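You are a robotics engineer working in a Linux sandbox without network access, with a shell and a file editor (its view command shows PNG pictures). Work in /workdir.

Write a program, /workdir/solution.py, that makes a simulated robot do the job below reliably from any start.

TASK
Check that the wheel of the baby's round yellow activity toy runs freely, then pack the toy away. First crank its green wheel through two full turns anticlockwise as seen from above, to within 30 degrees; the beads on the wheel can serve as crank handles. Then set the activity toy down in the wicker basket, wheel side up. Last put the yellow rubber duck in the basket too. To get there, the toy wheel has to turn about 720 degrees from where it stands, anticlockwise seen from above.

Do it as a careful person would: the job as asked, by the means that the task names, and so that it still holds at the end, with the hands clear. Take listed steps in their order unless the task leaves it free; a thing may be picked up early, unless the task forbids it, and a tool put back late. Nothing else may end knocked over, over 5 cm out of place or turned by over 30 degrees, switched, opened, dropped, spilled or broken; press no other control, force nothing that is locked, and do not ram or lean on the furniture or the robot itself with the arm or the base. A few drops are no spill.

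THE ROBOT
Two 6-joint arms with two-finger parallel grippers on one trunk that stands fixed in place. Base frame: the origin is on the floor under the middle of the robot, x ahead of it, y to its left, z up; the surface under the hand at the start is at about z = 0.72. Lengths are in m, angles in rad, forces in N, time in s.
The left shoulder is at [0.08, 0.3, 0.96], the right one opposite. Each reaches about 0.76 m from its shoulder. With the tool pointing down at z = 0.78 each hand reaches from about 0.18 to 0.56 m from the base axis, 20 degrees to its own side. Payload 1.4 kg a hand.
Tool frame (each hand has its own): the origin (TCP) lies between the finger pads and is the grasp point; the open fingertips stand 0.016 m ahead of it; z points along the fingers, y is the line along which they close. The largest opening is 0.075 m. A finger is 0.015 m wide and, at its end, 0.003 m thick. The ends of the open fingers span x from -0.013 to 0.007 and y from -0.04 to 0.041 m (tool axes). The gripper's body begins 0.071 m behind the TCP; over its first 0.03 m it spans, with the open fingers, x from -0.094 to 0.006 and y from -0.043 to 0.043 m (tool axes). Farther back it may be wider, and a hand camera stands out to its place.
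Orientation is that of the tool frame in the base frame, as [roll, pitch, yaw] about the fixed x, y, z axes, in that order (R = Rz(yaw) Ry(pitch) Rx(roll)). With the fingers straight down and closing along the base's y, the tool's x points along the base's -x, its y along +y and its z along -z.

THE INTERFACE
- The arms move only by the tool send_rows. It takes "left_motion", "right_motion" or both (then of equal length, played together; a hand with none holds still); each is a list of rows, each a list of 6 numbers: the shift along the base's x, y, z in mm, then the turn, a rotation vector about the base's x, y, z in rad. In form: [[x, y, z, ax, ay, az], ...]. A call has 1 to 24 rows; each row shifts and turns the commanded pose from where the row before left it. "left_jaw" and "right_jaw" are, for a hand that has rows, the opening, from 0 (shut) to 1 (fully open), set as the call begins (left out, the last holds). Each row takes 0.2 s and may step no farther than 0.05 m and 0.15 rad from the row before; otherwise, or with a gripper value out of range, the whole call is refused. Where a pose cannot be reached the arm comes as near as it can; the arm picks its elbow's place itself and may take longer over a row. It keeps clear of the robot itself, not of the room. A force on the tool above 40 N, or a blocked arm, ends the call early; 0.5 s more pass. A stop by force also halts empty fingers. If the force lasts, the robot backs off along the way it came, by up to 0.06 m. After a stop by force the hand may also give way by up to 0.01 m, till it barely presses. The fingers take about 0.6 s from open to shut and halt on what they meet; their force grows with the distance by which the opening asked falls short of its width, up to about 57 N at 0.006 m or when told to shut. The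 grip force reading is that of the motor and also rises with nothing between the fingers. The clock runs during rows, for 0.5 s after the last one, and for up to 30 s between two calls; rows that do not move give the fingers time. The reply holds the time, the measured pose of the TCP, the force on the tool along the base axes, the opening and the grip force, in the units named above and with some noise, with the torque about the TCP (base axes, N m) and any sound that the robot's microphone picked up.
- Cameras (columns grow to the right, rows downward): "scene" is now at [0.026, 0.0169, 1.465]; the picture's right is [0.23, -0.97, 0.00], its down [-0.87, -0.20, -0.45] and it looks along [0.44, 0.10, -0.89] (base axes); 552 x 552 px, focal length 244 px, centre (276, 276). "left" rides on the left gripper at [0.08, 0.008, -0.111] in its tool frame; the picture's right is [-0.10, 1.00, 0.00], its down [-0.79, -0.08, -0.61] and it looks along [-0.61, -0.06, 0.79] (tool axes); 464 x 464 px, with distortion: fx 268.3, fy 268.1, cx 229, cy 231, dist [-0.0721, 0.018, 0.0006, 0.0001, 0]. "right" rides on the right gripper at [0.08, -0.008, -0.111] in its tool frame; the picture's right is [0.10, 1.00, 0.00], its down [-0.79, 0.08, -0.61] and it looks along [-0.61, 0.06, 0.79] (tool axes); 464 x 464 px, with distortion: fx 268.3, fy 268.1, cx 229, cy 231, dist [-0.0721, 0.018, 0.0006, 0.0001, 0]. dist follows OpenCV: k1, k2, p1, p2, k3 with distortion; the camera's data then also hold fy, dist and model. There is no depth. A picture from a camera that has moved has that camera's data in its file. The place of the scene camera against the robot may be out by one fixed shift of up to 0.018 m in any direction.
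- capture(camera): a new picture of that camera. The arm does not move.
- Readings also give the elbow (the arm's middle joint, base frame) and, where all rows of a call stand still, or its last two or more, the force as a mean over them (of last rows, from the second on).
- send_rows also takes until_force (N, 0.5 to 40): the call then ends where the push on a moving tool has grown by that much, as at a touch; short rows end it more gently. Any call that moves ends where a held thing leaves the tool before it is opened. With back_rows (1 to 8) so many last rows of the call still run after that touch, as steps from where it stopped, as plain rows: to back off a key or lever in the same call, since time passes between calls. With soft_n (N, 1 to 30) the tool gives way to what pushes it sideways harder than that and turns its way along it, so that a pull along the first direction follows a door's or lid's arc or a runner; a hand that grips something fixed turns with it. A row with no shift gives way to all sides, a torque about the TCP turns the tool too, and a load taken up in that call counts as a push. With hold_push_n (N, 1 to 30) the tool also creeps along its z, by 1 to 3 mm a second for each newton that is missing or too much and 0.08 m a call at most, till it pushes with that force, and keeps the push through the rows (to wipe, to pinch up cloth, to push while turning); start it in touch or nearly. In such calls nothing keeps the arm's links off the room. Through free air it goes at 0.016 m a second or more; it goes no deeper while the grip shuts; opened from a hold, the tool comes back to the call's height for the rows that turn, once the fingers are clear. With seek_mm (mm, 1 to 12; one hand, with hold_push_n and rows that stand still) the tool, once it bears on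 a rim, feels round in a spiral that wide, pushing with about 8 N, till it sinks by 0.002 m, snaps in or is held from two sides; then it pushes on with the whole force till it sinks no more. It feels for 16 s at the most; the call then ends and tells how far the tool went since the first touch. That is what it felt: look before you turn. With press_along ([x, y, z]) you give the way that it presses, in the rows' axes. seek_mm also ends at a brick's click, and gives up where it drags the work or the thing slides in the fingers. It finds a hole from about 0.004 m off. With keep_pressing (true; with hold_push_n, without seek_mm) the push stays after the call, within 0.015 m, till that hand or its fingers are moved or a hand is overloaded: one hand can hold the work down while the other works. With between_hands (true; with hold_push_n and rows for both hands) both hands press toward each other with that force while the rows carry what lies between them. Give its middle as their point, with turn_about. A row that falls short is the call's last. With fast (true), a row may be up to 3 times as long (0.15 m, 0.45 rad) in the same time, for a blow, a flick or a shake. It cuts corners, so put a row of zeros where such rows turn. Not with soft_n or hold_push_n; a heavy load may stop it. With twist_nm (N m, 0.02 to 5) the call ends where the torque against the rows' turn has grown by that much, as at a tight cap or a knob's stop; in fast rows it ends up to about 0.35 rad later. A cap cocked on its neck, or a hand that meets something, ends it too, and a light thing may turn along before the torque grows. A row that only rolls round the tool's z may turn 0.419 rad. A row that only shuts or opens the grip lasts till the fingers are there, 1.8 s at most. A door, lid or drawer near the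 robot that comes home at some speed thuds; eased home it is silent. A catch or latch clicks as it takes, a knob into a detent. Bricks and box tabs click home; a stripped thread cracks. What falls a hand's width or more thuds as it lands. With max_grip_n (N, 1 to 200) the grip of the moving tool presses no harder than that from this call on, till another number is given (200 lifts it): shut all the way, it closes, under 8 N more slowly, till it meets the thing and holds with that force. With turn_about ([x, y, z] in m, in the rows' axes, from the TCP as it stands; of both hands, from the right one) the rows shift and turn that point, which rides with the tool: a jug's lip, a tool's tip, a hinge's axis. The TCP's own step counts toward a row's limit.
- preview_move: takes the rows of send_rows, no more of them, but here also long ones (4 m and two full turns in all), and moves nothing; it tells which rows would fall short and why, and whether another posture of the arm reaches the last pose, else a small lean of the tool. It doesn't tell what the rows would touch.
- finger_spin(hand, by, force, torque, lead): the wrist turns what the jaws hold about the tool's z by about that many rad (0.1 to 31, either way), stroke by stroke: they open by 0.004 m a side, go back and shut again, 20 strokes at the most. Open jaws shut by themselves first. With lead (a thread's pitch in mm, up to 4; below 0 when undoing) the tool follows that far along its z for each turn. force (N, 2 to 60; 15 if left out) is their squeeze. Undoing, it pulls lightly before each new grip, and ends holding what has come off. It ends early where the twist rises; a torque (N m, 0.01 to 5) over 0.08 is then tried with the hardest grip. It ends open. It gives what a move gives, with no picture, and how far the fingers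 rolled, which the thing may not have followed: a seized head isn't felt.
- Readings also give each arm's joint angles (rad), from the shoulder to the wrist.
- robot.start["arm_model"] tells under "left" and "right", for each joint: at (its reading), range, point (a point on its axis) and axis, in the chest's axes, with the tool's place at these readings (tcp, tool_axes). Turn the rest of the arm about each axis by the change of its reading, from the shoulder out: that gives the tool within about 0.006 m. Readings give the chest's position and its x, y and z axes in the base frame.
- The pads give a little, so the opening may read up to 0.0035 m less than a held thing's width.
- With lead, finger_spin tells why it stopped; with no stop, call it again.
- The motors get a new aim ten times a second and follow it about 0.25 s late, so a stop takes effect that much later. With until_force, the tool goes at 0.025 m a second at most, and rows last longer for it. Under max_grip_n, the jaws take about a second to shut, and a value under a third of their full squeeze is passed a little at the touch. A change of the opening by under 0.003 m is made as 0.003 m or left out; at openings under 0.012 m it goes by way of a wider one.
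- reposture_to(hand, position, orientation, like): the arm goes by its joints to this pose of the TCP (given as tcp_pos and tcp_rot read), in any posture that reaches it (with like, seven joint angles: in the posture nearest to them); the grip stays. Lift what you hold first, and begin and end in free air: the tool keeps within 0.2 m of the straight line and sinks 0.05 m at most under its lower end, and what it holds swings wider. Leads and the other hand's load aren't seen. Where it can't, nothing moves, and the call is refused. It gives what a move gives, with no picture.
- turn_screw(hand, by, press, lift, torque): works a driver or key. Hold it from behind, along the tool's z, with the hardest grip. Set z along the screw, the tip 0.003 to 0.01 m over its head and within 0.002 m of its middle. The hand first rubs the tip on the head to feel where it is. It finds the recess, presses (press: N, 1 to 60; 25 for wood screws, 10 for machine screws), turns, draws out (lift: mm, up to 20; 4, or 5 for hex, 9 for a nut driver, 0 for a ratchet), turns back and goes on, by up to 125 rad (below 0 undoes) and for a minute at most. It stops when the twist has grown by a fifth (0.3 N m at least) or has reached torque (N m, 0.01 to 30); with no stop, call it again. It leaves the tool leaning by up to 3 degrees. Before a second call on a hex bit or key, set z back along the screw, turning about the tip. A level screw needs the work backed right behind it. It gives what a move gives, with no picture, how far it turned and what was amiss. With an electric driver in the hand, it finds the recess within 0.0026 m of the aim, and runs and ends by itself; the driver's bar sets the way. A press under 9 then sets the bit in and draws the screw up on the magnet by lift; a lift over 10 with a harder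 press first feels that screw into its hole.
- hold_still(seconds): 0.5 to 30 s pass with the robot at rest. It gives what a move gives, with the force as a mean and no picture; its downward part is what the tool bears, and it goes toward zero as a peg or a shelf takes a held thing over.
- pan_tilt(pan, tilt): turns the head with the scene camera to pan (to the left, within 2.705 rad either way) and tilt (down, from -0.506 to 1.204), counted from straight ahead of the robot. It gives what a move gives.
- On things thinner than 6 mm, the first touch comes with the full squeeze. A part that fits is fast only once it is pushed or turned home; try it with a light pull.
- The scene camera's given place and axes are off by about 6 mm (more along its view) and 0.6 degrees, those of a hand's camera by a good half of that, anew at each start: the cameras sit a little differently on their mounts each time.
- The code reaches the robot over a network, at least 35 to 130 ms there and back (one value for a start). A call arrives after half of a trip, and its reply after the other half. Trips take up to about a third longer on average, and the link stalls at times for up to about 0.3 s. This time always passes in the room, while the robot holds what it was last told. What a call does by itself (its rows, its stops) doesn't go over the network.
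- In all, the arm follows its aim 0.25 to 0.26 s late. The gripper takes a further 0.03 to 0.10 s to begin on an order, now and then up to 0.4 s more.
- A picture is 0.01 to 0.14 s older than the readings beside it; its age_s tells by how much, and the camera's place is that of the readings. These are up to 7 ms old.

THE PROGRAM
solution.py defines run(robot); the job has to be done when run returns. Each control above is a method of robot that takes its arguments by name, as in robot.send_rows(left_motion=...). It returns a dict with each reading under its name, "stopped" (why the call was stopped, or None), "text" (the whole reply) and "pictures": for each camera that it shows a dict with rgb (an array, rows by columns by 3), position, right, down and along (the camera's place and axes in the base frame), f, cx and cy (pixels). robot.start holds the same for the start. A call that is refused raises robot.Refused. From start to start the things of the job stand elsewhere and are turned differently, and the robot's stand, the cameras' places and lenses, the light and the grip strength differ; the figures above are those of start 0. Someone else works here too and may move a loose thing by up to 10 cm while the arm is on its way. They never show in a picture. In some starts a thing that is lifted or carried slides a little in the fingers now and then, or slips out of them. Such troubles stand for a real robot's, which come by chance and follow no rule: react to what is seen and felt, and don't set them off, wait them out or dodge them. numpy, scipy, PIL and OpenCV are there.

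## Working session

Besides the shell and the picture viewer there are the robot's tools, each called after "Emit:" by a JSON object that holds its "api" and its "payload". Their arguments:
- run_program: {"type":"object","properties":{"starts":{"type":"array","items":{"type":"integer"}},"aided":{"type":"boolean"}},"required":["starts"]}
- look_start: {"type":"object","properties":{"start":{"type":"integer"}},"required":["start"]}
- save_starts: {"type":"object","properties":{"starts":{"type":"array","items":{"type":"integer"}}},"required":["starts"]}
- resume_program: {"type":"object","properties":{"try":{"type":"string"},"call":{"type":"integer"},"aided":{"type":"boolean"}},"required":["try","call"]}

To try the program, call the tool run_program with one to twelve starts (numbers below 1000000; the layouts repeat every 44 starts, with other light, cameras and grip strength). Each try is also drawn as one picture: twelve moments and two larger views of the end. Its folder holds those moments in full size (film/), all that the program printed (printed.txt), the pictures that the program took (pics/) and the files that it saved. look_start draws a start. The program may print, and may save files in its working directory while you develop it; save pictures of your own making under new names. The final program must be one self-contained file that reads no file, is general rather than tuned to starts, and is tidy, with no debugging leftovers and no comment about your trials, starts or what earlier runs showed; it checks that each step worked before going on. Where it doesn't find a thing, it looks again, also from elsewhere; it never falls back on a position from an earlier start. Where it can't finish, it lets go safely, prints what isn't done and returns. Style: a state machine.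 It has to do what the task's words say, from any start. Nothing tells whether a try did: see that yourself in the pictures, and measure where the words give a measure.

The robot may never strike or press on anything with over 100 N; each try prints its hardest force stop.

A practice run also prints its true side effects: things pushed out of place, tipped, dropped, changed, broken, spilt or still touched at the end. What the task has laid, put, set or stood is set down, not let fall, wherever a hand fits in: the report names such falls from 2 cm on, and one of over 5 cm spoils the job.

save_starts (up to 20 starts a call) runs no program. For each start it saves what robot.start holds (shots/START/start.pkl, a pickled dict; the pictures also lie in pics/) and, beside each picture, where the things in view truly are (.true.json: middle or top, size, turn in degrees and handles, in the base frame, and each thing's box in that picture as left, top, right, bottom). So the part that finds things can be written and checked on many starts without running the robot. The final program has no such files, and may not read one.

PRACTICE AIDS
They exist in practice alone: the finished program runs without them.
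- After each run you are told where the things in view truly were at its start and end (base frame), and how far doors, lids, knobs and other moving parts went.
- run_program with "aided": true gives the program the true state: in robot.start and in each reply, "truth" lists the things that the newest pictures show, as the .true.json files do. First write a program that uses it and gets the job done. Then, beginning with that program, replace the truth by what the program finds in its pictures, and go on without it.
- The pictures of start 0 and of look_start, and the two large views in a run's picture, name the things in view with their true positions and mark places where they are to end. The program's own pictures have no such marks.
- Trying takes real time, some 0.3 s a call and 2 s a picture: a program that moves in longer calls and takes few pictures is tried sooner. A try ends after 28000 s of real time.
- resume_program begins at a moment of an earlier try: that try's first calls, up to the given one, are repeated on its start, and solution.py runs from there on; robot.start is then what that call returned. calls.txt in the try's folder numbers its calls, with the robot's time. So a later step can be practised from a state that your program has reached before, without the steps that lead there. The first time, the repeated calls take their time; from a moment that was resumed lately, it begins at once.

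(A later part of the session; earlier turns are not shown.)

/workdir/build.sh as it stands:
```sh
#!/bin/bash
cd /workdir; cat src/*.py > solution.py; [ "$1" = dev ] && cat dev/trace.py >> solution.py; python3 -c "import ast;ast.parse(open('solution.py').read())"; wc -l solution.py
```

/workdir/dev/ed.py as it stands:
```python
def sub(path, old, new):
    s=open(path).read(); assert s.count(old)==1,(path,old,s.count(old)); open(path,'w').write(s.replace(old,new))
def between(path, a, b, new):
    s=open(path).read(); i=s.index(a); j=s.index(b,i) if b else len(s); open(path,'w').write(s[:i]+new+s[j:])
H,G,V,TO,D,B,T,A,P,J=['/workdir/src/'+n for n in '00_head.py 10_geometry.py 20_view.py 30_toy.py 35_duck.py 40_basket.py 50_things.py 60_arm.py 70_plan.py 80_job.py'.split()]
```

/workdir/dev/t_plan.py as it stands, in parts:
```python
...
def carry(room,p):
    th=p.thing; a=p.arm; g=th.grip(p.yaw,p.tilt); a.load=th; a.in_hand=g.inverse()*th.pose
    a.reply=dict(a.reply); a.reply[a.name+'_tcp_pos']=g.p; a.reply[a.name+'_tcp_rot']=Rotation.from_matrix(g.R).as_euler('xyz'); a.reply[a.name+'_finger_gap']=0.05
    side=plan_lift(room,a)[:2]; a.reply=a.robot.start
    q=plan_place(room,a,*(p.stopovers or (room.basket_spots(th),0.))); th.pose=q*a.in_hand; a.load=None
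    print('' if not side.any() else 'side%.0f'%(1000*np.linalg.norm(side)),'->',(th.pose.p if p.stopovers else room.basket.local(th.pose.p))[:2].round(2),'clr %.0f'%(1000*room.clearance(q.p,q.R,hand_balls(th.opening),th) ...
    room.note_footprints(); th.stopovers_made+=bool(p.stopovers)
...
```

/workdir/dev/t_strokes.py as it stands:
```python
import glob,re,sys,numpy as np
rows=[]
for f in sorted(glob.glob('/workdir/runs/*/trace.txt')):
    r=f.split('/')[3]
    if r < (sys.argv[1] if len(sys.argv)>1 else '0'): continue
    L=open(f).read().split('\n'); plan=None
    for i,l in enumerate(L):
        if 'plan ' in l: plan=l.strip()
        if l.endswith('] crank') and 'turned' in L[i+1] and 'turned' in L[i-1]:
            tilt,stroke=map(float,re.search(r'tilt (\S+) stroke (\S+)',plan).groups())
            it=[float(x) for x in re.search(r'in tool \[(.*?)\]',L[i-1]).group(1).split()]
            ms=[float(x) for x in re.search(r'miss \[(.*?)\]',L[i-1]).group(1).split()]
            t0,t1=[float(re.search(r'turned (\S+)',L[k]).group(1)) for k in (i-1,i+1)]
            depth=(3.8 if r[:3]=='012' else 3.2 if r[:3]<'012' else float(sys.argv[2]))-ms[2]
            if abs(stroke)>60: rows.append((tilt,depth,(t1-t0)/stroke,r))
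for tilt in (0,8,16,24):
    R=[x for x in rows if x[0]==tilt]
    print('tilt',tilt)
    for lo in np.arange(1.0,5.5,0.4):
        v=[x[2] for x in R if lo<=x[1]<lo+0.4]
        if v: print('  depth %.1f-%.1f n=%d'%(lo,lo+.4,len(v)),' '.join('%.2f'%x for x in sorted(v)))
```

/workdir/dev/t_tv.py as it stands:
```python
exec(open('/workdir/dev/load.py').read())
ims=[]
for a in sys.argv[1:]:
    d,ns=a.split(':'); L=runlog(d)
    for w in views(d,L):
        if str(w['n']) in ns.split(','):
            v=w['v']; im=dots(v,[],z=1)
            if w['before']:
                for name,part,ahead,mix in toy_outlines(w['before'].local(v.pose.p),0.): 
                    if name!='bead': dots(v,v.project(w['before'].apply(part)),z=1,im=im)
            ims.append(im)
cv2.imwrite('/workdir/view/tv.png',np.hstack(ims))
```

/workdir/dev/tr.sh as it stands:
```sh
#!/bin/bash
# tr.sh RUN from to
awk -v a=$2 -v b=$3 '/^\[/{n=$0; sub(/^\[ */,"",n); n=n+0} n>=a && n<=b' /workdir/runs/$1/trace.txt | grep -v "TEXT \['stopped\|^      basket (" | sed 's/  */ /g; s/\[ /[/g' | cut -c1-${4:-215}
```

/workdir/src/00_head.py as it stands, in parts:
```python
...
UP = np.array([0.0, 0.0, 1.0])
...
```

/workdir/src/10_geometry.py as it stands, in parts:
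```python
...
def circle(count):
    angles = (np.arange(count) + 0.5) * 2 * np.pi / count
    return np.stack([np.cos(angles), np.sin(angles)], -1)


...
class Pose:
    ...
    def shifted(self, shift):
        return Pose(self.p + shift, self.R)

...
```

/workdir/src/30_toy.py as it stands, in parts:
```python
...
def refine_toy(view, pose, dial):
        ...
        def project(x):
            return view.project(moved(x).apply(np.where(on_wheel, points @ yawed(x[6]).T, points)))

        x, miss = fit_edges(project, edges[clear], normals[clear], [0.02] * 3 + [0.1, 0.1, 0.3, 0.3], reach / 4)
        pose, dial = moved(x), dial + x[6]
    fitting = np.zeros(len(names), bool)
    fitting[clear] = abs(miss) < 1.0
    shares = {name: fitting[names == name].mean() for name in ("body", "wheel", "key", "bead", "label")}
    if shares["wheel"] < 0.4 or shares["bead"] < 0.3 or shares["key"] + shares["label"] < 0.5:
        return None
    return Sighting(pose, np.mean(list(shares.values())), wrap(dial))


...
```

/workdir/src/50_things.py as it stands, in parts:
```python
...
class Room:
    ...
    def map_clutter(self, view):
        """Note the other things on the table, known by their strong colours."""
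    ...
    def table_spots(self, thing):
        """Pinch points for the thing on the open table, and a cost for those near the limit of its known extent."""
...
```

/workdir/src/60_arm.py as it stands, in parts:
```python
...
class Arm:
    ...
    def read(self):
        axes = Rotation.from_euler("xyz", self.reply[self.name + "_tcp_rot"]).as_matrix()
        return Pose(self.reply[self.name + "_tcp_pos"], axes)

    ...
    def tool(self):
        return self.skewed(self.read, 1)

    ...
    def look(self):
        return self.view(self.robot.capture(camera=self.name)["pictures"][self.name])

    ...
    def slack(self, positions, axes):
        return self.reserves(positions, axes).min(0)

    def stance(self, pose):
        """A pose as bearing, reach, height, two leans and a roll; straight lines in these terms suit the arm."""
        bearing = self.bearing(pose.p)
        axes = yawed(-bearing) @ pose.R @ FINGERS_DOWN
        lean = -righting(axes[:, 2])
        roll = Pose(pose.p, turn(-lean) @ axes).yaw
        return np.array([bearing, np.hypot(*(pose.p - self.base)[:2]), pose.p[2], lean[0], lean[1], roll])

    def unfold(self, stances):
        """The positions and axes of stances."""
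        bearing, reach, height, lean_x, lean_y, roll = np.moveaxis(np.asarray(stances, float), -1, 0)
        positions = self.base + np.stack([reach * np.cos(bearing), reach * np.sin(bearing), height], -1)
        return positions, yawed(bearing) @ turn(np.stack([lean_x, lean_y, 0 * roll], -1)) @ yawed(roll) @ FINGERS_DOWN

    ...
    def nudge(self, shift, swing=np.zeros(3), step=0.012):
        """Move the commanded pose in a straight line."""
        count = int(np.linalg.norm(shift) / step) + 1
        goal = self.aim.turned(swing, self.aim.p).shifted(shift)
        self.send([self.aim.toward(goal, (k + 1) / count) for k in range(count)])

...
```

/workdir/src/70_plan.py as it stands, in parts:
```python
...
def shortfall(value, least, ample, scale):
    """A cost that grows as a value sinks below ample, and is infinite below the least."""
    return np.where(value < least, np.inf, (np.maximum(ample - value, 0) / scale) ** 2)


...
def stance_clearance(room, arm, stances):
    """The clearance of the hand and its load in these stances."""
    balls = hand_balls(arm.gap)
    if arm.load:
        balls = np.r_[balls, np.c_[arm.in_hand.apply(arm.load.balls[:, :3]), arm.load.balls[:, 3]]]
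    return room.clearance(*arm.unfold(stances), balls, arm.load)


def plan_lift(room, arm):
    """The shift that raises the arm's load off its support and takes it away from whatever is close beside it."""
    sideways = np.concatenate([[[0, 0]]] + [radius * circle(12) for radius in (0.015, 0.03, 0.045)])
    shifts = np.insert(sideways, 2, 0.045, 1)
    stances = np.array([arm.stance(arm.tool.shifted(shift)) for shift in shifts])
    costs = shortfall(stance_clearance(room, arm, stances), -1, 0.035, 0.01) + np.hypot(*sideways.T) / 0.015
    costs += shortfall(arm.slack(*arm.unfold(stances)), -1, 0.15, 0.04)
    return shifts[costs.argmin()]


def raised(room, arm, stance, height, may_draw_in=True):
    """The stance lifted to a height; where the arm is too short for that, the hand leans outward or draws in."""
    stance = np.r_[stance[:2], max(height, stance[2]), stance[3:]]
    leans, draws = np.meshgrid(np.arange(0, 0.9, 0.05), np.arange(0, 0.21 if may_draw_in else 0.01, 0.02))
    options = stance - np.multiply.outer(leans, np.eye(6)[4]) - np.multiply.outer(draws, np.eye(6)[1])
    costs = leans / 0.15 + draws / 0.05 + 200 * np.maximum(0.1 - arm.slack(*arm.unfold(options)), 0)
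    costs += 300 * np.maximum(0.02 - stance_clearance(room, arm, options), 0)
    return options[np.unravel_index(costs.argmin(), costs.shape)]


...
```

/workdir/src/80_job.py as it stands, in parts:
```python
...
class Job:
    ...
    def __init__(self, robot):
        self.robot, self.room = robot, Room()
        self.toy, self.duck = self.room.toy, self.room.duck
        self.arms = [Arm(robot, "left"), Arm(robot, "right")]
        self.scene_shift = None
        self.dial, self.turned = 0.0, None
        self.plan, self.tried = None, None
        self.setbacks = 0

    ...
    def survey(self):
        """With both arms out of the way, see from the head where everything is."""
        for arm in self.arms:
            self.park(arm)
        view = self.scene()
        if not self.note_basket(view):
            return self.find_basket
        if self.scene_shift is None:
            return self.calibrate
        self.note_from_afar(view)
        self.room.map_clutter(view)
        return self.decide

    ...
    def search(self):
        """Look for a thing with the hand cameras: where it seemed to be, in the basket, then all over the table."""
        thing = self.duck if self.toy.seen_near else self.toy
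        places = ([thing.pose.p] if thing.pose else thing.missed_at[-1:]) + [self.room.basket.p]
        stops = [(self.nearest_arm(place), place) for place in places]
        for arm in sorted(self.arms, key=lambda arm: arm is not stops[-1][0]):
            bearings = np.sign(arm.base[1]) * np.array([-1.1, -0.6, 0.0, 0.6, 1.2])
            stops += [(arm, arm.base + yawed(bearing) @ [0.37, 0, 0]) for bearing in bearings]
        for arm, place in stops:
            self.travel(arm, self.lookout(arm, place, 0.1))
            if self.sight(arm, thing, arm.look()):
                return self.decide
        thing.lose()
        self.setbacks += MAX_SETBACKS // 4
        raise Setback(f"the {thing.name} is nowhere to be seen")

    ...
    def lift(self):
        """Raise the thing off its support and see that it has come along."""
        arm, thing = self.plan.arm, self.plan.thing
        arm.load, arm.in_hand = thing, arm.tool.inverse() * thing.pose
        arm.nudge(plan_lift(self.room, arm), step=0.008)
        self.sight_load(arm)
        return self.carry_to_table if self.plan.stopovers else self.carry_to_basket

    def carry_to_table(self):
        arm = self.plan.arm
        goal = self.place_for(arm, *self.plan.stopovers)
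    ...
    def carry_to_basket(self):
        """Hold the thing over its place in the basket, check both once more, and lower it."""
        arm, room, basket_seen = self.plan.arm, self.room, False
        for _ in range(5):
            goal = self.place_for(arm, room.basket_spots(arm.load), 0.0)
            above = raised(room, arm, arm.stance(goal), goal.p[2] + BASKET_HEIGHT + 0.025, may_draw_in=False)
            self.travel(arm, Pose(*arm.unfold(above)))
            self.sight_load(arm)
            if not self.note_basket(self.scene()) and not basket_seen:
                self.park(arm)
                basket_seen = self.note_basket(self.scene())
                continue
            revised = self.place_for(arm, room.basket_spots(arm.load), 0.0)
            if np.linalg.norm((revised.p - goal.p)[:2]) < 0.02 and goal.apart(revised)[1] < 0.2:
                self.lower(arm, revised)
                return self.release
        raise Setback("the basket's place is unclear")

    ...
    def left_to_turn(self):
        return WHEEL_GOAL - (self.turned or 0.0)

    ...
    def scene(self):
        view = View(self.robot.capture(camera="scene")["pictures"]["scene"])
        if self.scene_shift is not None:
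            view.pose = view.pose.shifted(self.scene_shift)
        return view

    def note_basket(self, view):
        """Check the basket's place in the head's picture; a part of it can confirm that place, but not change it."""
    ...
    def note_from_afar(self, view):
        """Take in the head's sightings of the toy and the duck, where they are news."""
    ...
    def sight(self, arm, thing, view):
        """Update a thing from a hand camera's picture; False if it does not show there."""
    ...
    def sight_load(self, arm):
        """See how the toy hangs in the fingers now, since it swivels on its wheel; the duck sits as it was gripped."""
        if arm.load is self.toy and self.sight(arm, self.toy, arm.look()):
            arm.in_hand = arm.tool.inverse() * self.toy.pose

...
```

```bash
cd /workdir; dev/tr.sh 021_start72 225 245; python3 dev/t_tv.py 021_start72:234,236,239
```

```text
[234 248.7] lift
 #236 activity toy NOT SEEN 
[236 250.6] carry_to_basket
 #239 toy q 0.61 at [0.47 0.263 0.891] yaw -94 lean 1.0 in tool [2. 0. 13.4] turned 714.6 skew [0.8 0.7] gap 0.0555 
 basket by head (array([0.428, 0.273, 0.72 ]), 171.0, 0.52)
 lowered: miss [5.4 -0.1 0.1] trail [2.3 -0.5 13.1] z [123.4 101.4 75.9 53. 30.2 18.2 13.6 11.5 7. 2.9 1. -0. -0.2 -0.5] Fz [1.2, 0.7, -0.2, 0.0, 0.6, 0.2, 0.6, 0.2, 0.4, 1.0, 0.3, 3.1, 5.1, 7.6]
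```

View /workdir/view/tv.png

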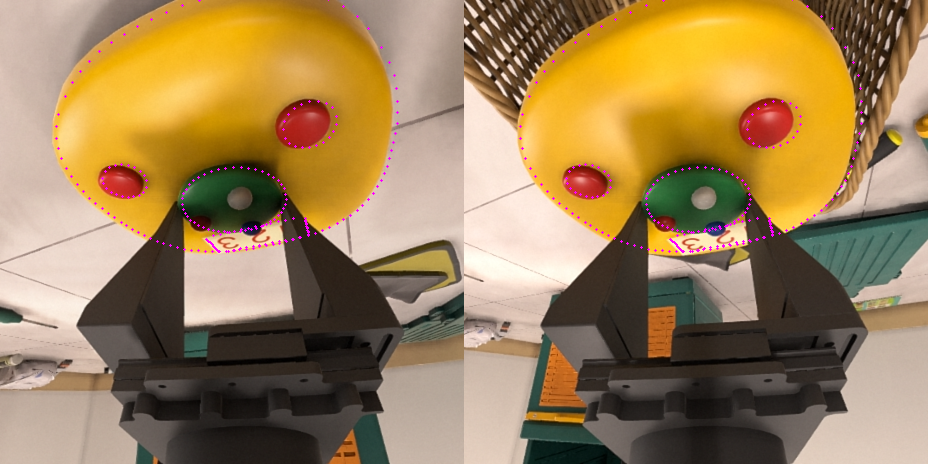

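```bash
cd /workdir; cat > /tmp/e.py <<'E'
exec(open('/workdir/dev/ed.py').read())
sub(TO,'shares["wheel"] < 0.4 or shares["bead"] < 0.3','shares["wheel"] < 0.3 or shares["bead"] < 0.2')
between(P,'def plan_lift','def raised(room','''def plan_sidestep(room, arm):
    """The level shift that takes the arm's load away from whatever is close beside it; none if it is clear."""
    shifts = np.concatenate([[[0, 0]]] + [radius * circle(12) for radius in (0.015, 0.03, 0.045)])
    shifts = np.insert(shifts, 2, 0, 1)
    stances = np.array([arm.stance(arm.tool.shifted(shift + 0.02 * UP)) for shift in shifts])
    costs = shortfall(stance_clearance(room, arm, stances), -1, 0.035, 0.01) + np.linalg.norm(shifts, axis=1) / 0.015
    costs += shortfall(arm.slack(*arm.unfold(stances)), -1, 0.15, 0.04)
    return shifts[costs.argmin()]


''')
sub(J,'''        arm.nudge(plan_lift(self.room, arm), step=0.008)
''','''        arm.nudge(0.045 * UP, step=0.008)
        sidestep = plan_sidestep(self.room, arm)
        if sidestep.any():
            arm.nudge(sidestep + 0.01 * UP, step=0.008)
''')
sub(J,'''        view = self.scene()
        if not self.note_basket(view):
            return self.find_basket
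        if self.scene_shift is None:
            return self.calibrate
        self.note_from_afar(view)
        self.room.map_clutter(view)
''','''        self.overview = self.scene()
        if not self.note_basket(self.overview):
            return self.find_basket
        if self.scene_shift is None:
            return self.calibrate
        self.note_from_afar(self.overview)
        self.room.map_clutter(self.overview)
''')
sub(J,'''            if self.sight(arm, thing, arm.look()):
                return self.decide
''','''            if self.sight(arm, thing, arm.look()):
                self.room.map_clutter(self.overview)
                return self.decide
''')
sub(J,"        self.scene_shift = None\n","        self.overview, self.scene_shift = None, None\n")
sub('/workdir/dev/t_plan.py',"g.p; a.reply","g.p+0.025*UP; a.reply")
sub('/workdir/dev/t_plan.py',"plan_lift","plan_sidestep")
E
python3 /tmp/e.py; dev/tr.sh 021_start74 270 410 | grep -v "basket by head" | cut -c1-200; python3 dev/t_strokes.py 021 2.5
```

```text
[270 266.7] grip
 #273 toy q 0.76 at [0.49 -0.023 0.746] yaw 29 lean 0.0 in tool [-0.5 0. 37.8] miss [-7.2 0. 22.8] turned 721.3 skew [-0.3 3.3] gap 0.071 
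 #281 toy q 0.67 at [0.49 -0.024 0.748] yaw 29 lean 0.0 in tool [-2.4 -1.9 16.6] miss [-3.2 1.8 1.9] turned 721.4 skew [-0.3 3.5] gap 0.071 
 #288 toy q 0.69 at [0.49 -0.024 0.746] yaw 29 lean 0.0 in tool [1.4 0.3 14.7] miss [0.8 -0.3 1.1] turned 721.6 skew [-0.3 3.4] gap 0.071 
 #290 toy q 0.69 at [0.49 -0.024 0.747] yaw 29 lean 0.0 in tool [0.4 -0.2 14.1] miss [0.1 0.2 0.2] turned 721.5 skew [-0.3 3.4] gap 0.071 
[291 282.1] lift
 #293 toy q 0.66 at [0.48 -0.03 0.778] yaw 29 lean 2.1 in tool [0.3 -0.2 14.1] turned 721.9 skew [-0.3 3.4] gap 0.0559 
[293 283.9] carry_to_basket
 #296 toy q 0.64 at [0.497 0.215 0.889] yaw -2 lean 2.0 in tool [0.2 -0.3 14. ] turned 721.2 skew [-0.3 3.4] gap 0.0559 
 lowered: miss [1.6 -0.3 5.3] trail [-0.3 -1. 10.3] z [119. 95.7 72.9 50.1 28.6 16.8 12. 10. 5.9 4.8 4.1 3. ] Fz [0.4, -0.3, -0.3, 0.5, 0.8, 0.8, -0.3, 0.9, 0.9, 1.8, 2.8, 4.7]
[309 300.4] release
 #313 toy q 0.80 at [0.503 0.215 0.751] yaw -1 lean 0.0 in tool [0.8 4.5 73.3] miss [-16.3 6.7 56.9] turned 720.7 skew [-0.9 3.1] gap 0.0707 
[313 303.8] survey
[317 310.5] decide
 plan right rubber duck cost 5.1 yaw -37 tilt 8 stroke 0 stop True
[317 310.5] approach
 #322 duck q 0.56 at [0.62 -0.33 0.744] yaw -89 lean 0.0 in tool [-82.5 39.5 88.4] miss [-94. 26.2 74.1] gap 0.0681 
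[322 318.8] decide
 plan right rubber duck cost 10.9 yaw -45 tilt 32 stroke 0 stop True
[322 318.8] approach
 #327 duck q 0.84 at [0.62 -0.335 0.742] yaw -90 lean 0.0 in tool [0.8 -3.5 77. ] miss [-20.8 28.7 65.1] gap 0.0681 
[327 324.6] grip
 #329 duck q 0.77 at [0.62 -0.336 0.742] yaw -90 lean 0.0 in tool [-6.2 -0.9 34.2] miss [-11.2 14.8 25.2] gap 0.0681 
 #331 duck q 0.89 at [0.619 -0.335 0.742] yaw -85 lean 0.0 in tool [-1.5 0.4 8.2] miss [-0.8 0.2 5.8] gap 0.0681 
 #333 duck q 0.79 at [0.621 -0.336 0.742] yaw -87 lean 0.0 in tool [-5.3 0.8 3.4] miss [-1.4 0.5 -0.4] gap 0.0681 
[334 330.3] lift
[335 332.1] carry_to_table
 lowered: miss [0.9 1.2 -10.5] trail [3. 1.8 14.5] z [26.4 22.2 18.1 13.5 7.9 5.4 2.4 -2.5 -6.5 -7.6 -8.3 -8.7] Fz [2.4, 1.3, -0.6, 2.1, 2.3, 1.4, 2.5, 1.3, 2.0, 3.0, 4.9, 4.4]
[349 346.7] release
 #353 duck q 0.60 at [0.436 0.001 0.743] yaw -38 lean 0.0 in tool [-0.4 -1.3 59.7] miss [-28.6 2.2 49.8] gap 0.0625 
[353 350.0] survey
[357 357.7] decide
 plan left rubber duck cost 5.4 yaw 9 tilt 8 stroke 0 stop False
[357 357.7] approach
 #363 duck q 0.77 at [0.431 -0.006 0.755] yaw -40 lean 0.0 in tool [-2.5 -7.2 62. ] miss [-2.4 10.1 58.5] gap 0.0677 
[363 369.9] decide
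 plan left rubber duck cost 4.1 yaw 10 tilt 8 stroke 0 stop False
[363 369.9] approach
 #368 duck q 0.87 at [0.43 -0.008 0.755] yaw -39 lean 0.0 in tool [-7.2 -3.8 65.2] miss [-7.9 9. 61.3] gap 0.0677 
[368 375.3] grip
 #370 duck q 0.95 at [0.429 -0.008 0.756] yaw -40 lean 0.0 in tool [0.1 -1.1 33.7] miss [0.2 1.3 30.9] gap 0.0677 
 #372 duck q 0.96 at [0.429 -0.008 0.757] yaw -40 lean 0.0 in tool [-4.6 -0. 4.5] miss [-0.7 0.4 1.4] gap 0.0677 
 #373 duck q 0.96 at [0.429 -0.008 0.757] yaw -40 lean 0.0 in tool [-4.7 -0. 4.6] miss [-0.8 0.5 1.5] gap 0.0677 
[374 380.5] lift
[375 382.3] carry_to_basket
 lowered: miss [-0.5 0.2 0.2] trail [0.7 -0.6 13.2] z [134. 111.7 88.6 65.8 42.4 19.1 16.3 12.8 9. 5.1 0.9 -0.3 -0.8 -1.1] Fz [1.3, 1.5, 1.1, 2.8, 2.1, 1.5, 1.7, 1.3, 3.2, 1.1, 1.2, 3.2, 9.6, 10.6]
[392 399.6] release
 #396 duck q 0.64 at [0.355 0.23 0.762] yaw -70 lean 0.0 in tool [-6.9 4.6 63.7] miss [-7.3 8.4 60. ] gap 0.0618 
[396 402.9] survey
[400 410.9] decide
[400 410.9] verify
 #403 toy q 0.76 at [0.502 0.212 0.749] yaw -1 lean 0.0 in tool [-130.1 8.5 213.9] turned 721.0 skew [-1.4 2.5] gap 0.0618 
 #403 duck q 0.61 at [0.352 0.233 0.759] yaw -69 lean 0.0 in tool [11.9 -15.7 199.8] miss [17. 13.2 197.3] gap 0.0618 
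[403 415.7] finish
Done: the wheel turned 721 degrees; the toy and the duck are in the basket.
calls 405 time 421.2 cpu 24
tilt 0
  depth 1.4-1.8 n=1 1.00
  depth 1.8-2.2 n=3 0.99 1.00 1.00
  depth 2.2-2.6 n=2 0.98 1.00
  depth 2.6-3.0 n=5 0.99 1.00 1.00 1.01 1.01
  depth 3.0-3.4 n=3 1.00 1.01 1.01
tilt 8
  depth 1.4-1.8 n=1 0.97
  depth 2.2-2.6 n=1 0.99
  depth 3.4-3.8 n=1 0.98
tilt 16
  depth 1.8-2.2 n=2 0.94 1.02
  depth 2.2-2.6 n=1 1.02
  depth 2.6-3.0 n=2 0.92 1.02
  depth 3.4-3.8 n=1 1.02
  depth 4.2-4.6 n=1 0.98
tilt 24
  depth 1.0-1.4 n=1 0.95
  depth 1.4-1.8 n=2 0.97 1.01
  depth 1.8-2.2 n=3 0.94 0.95 1.02
  depth 2.2-2.6 n=2 0.93 1.01
  depth 2.6-3.0 n=2 0.98 0.98
  depth 3.0-3.4 n=5 0.72 0.81 0.93 0.97 0.99
```

```bash
cd /workdir; cat > /tmp/e.py <<'E'
exec(open('/workdir/dev/ed.py').read())
sub(J,'''            self.sight_load(arm)
            if not self.note_basket(self.scene()) and not basket_seen:''','''            self.sight_load(arm)
            if abs(self.left_to_turn()) > np.radians(24) and arm.load.stopovers_made < 3:
                self.plan.stopovers = room.table_spots(arm.load)
                return self.carry_to_table
            if not self.note_basket(self.scene()) and not basket_seen:''')
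sub(J,'''        """Hold the thing over its place in the basket, check both once more, and lower it."""''','''        """Hold the thing over its place in the basket, check the wheel and the basket once more, and lower it."""''')
E
python3 /tmp/e.py; ./build.sh dev
```

```text
1758 solution.py
```

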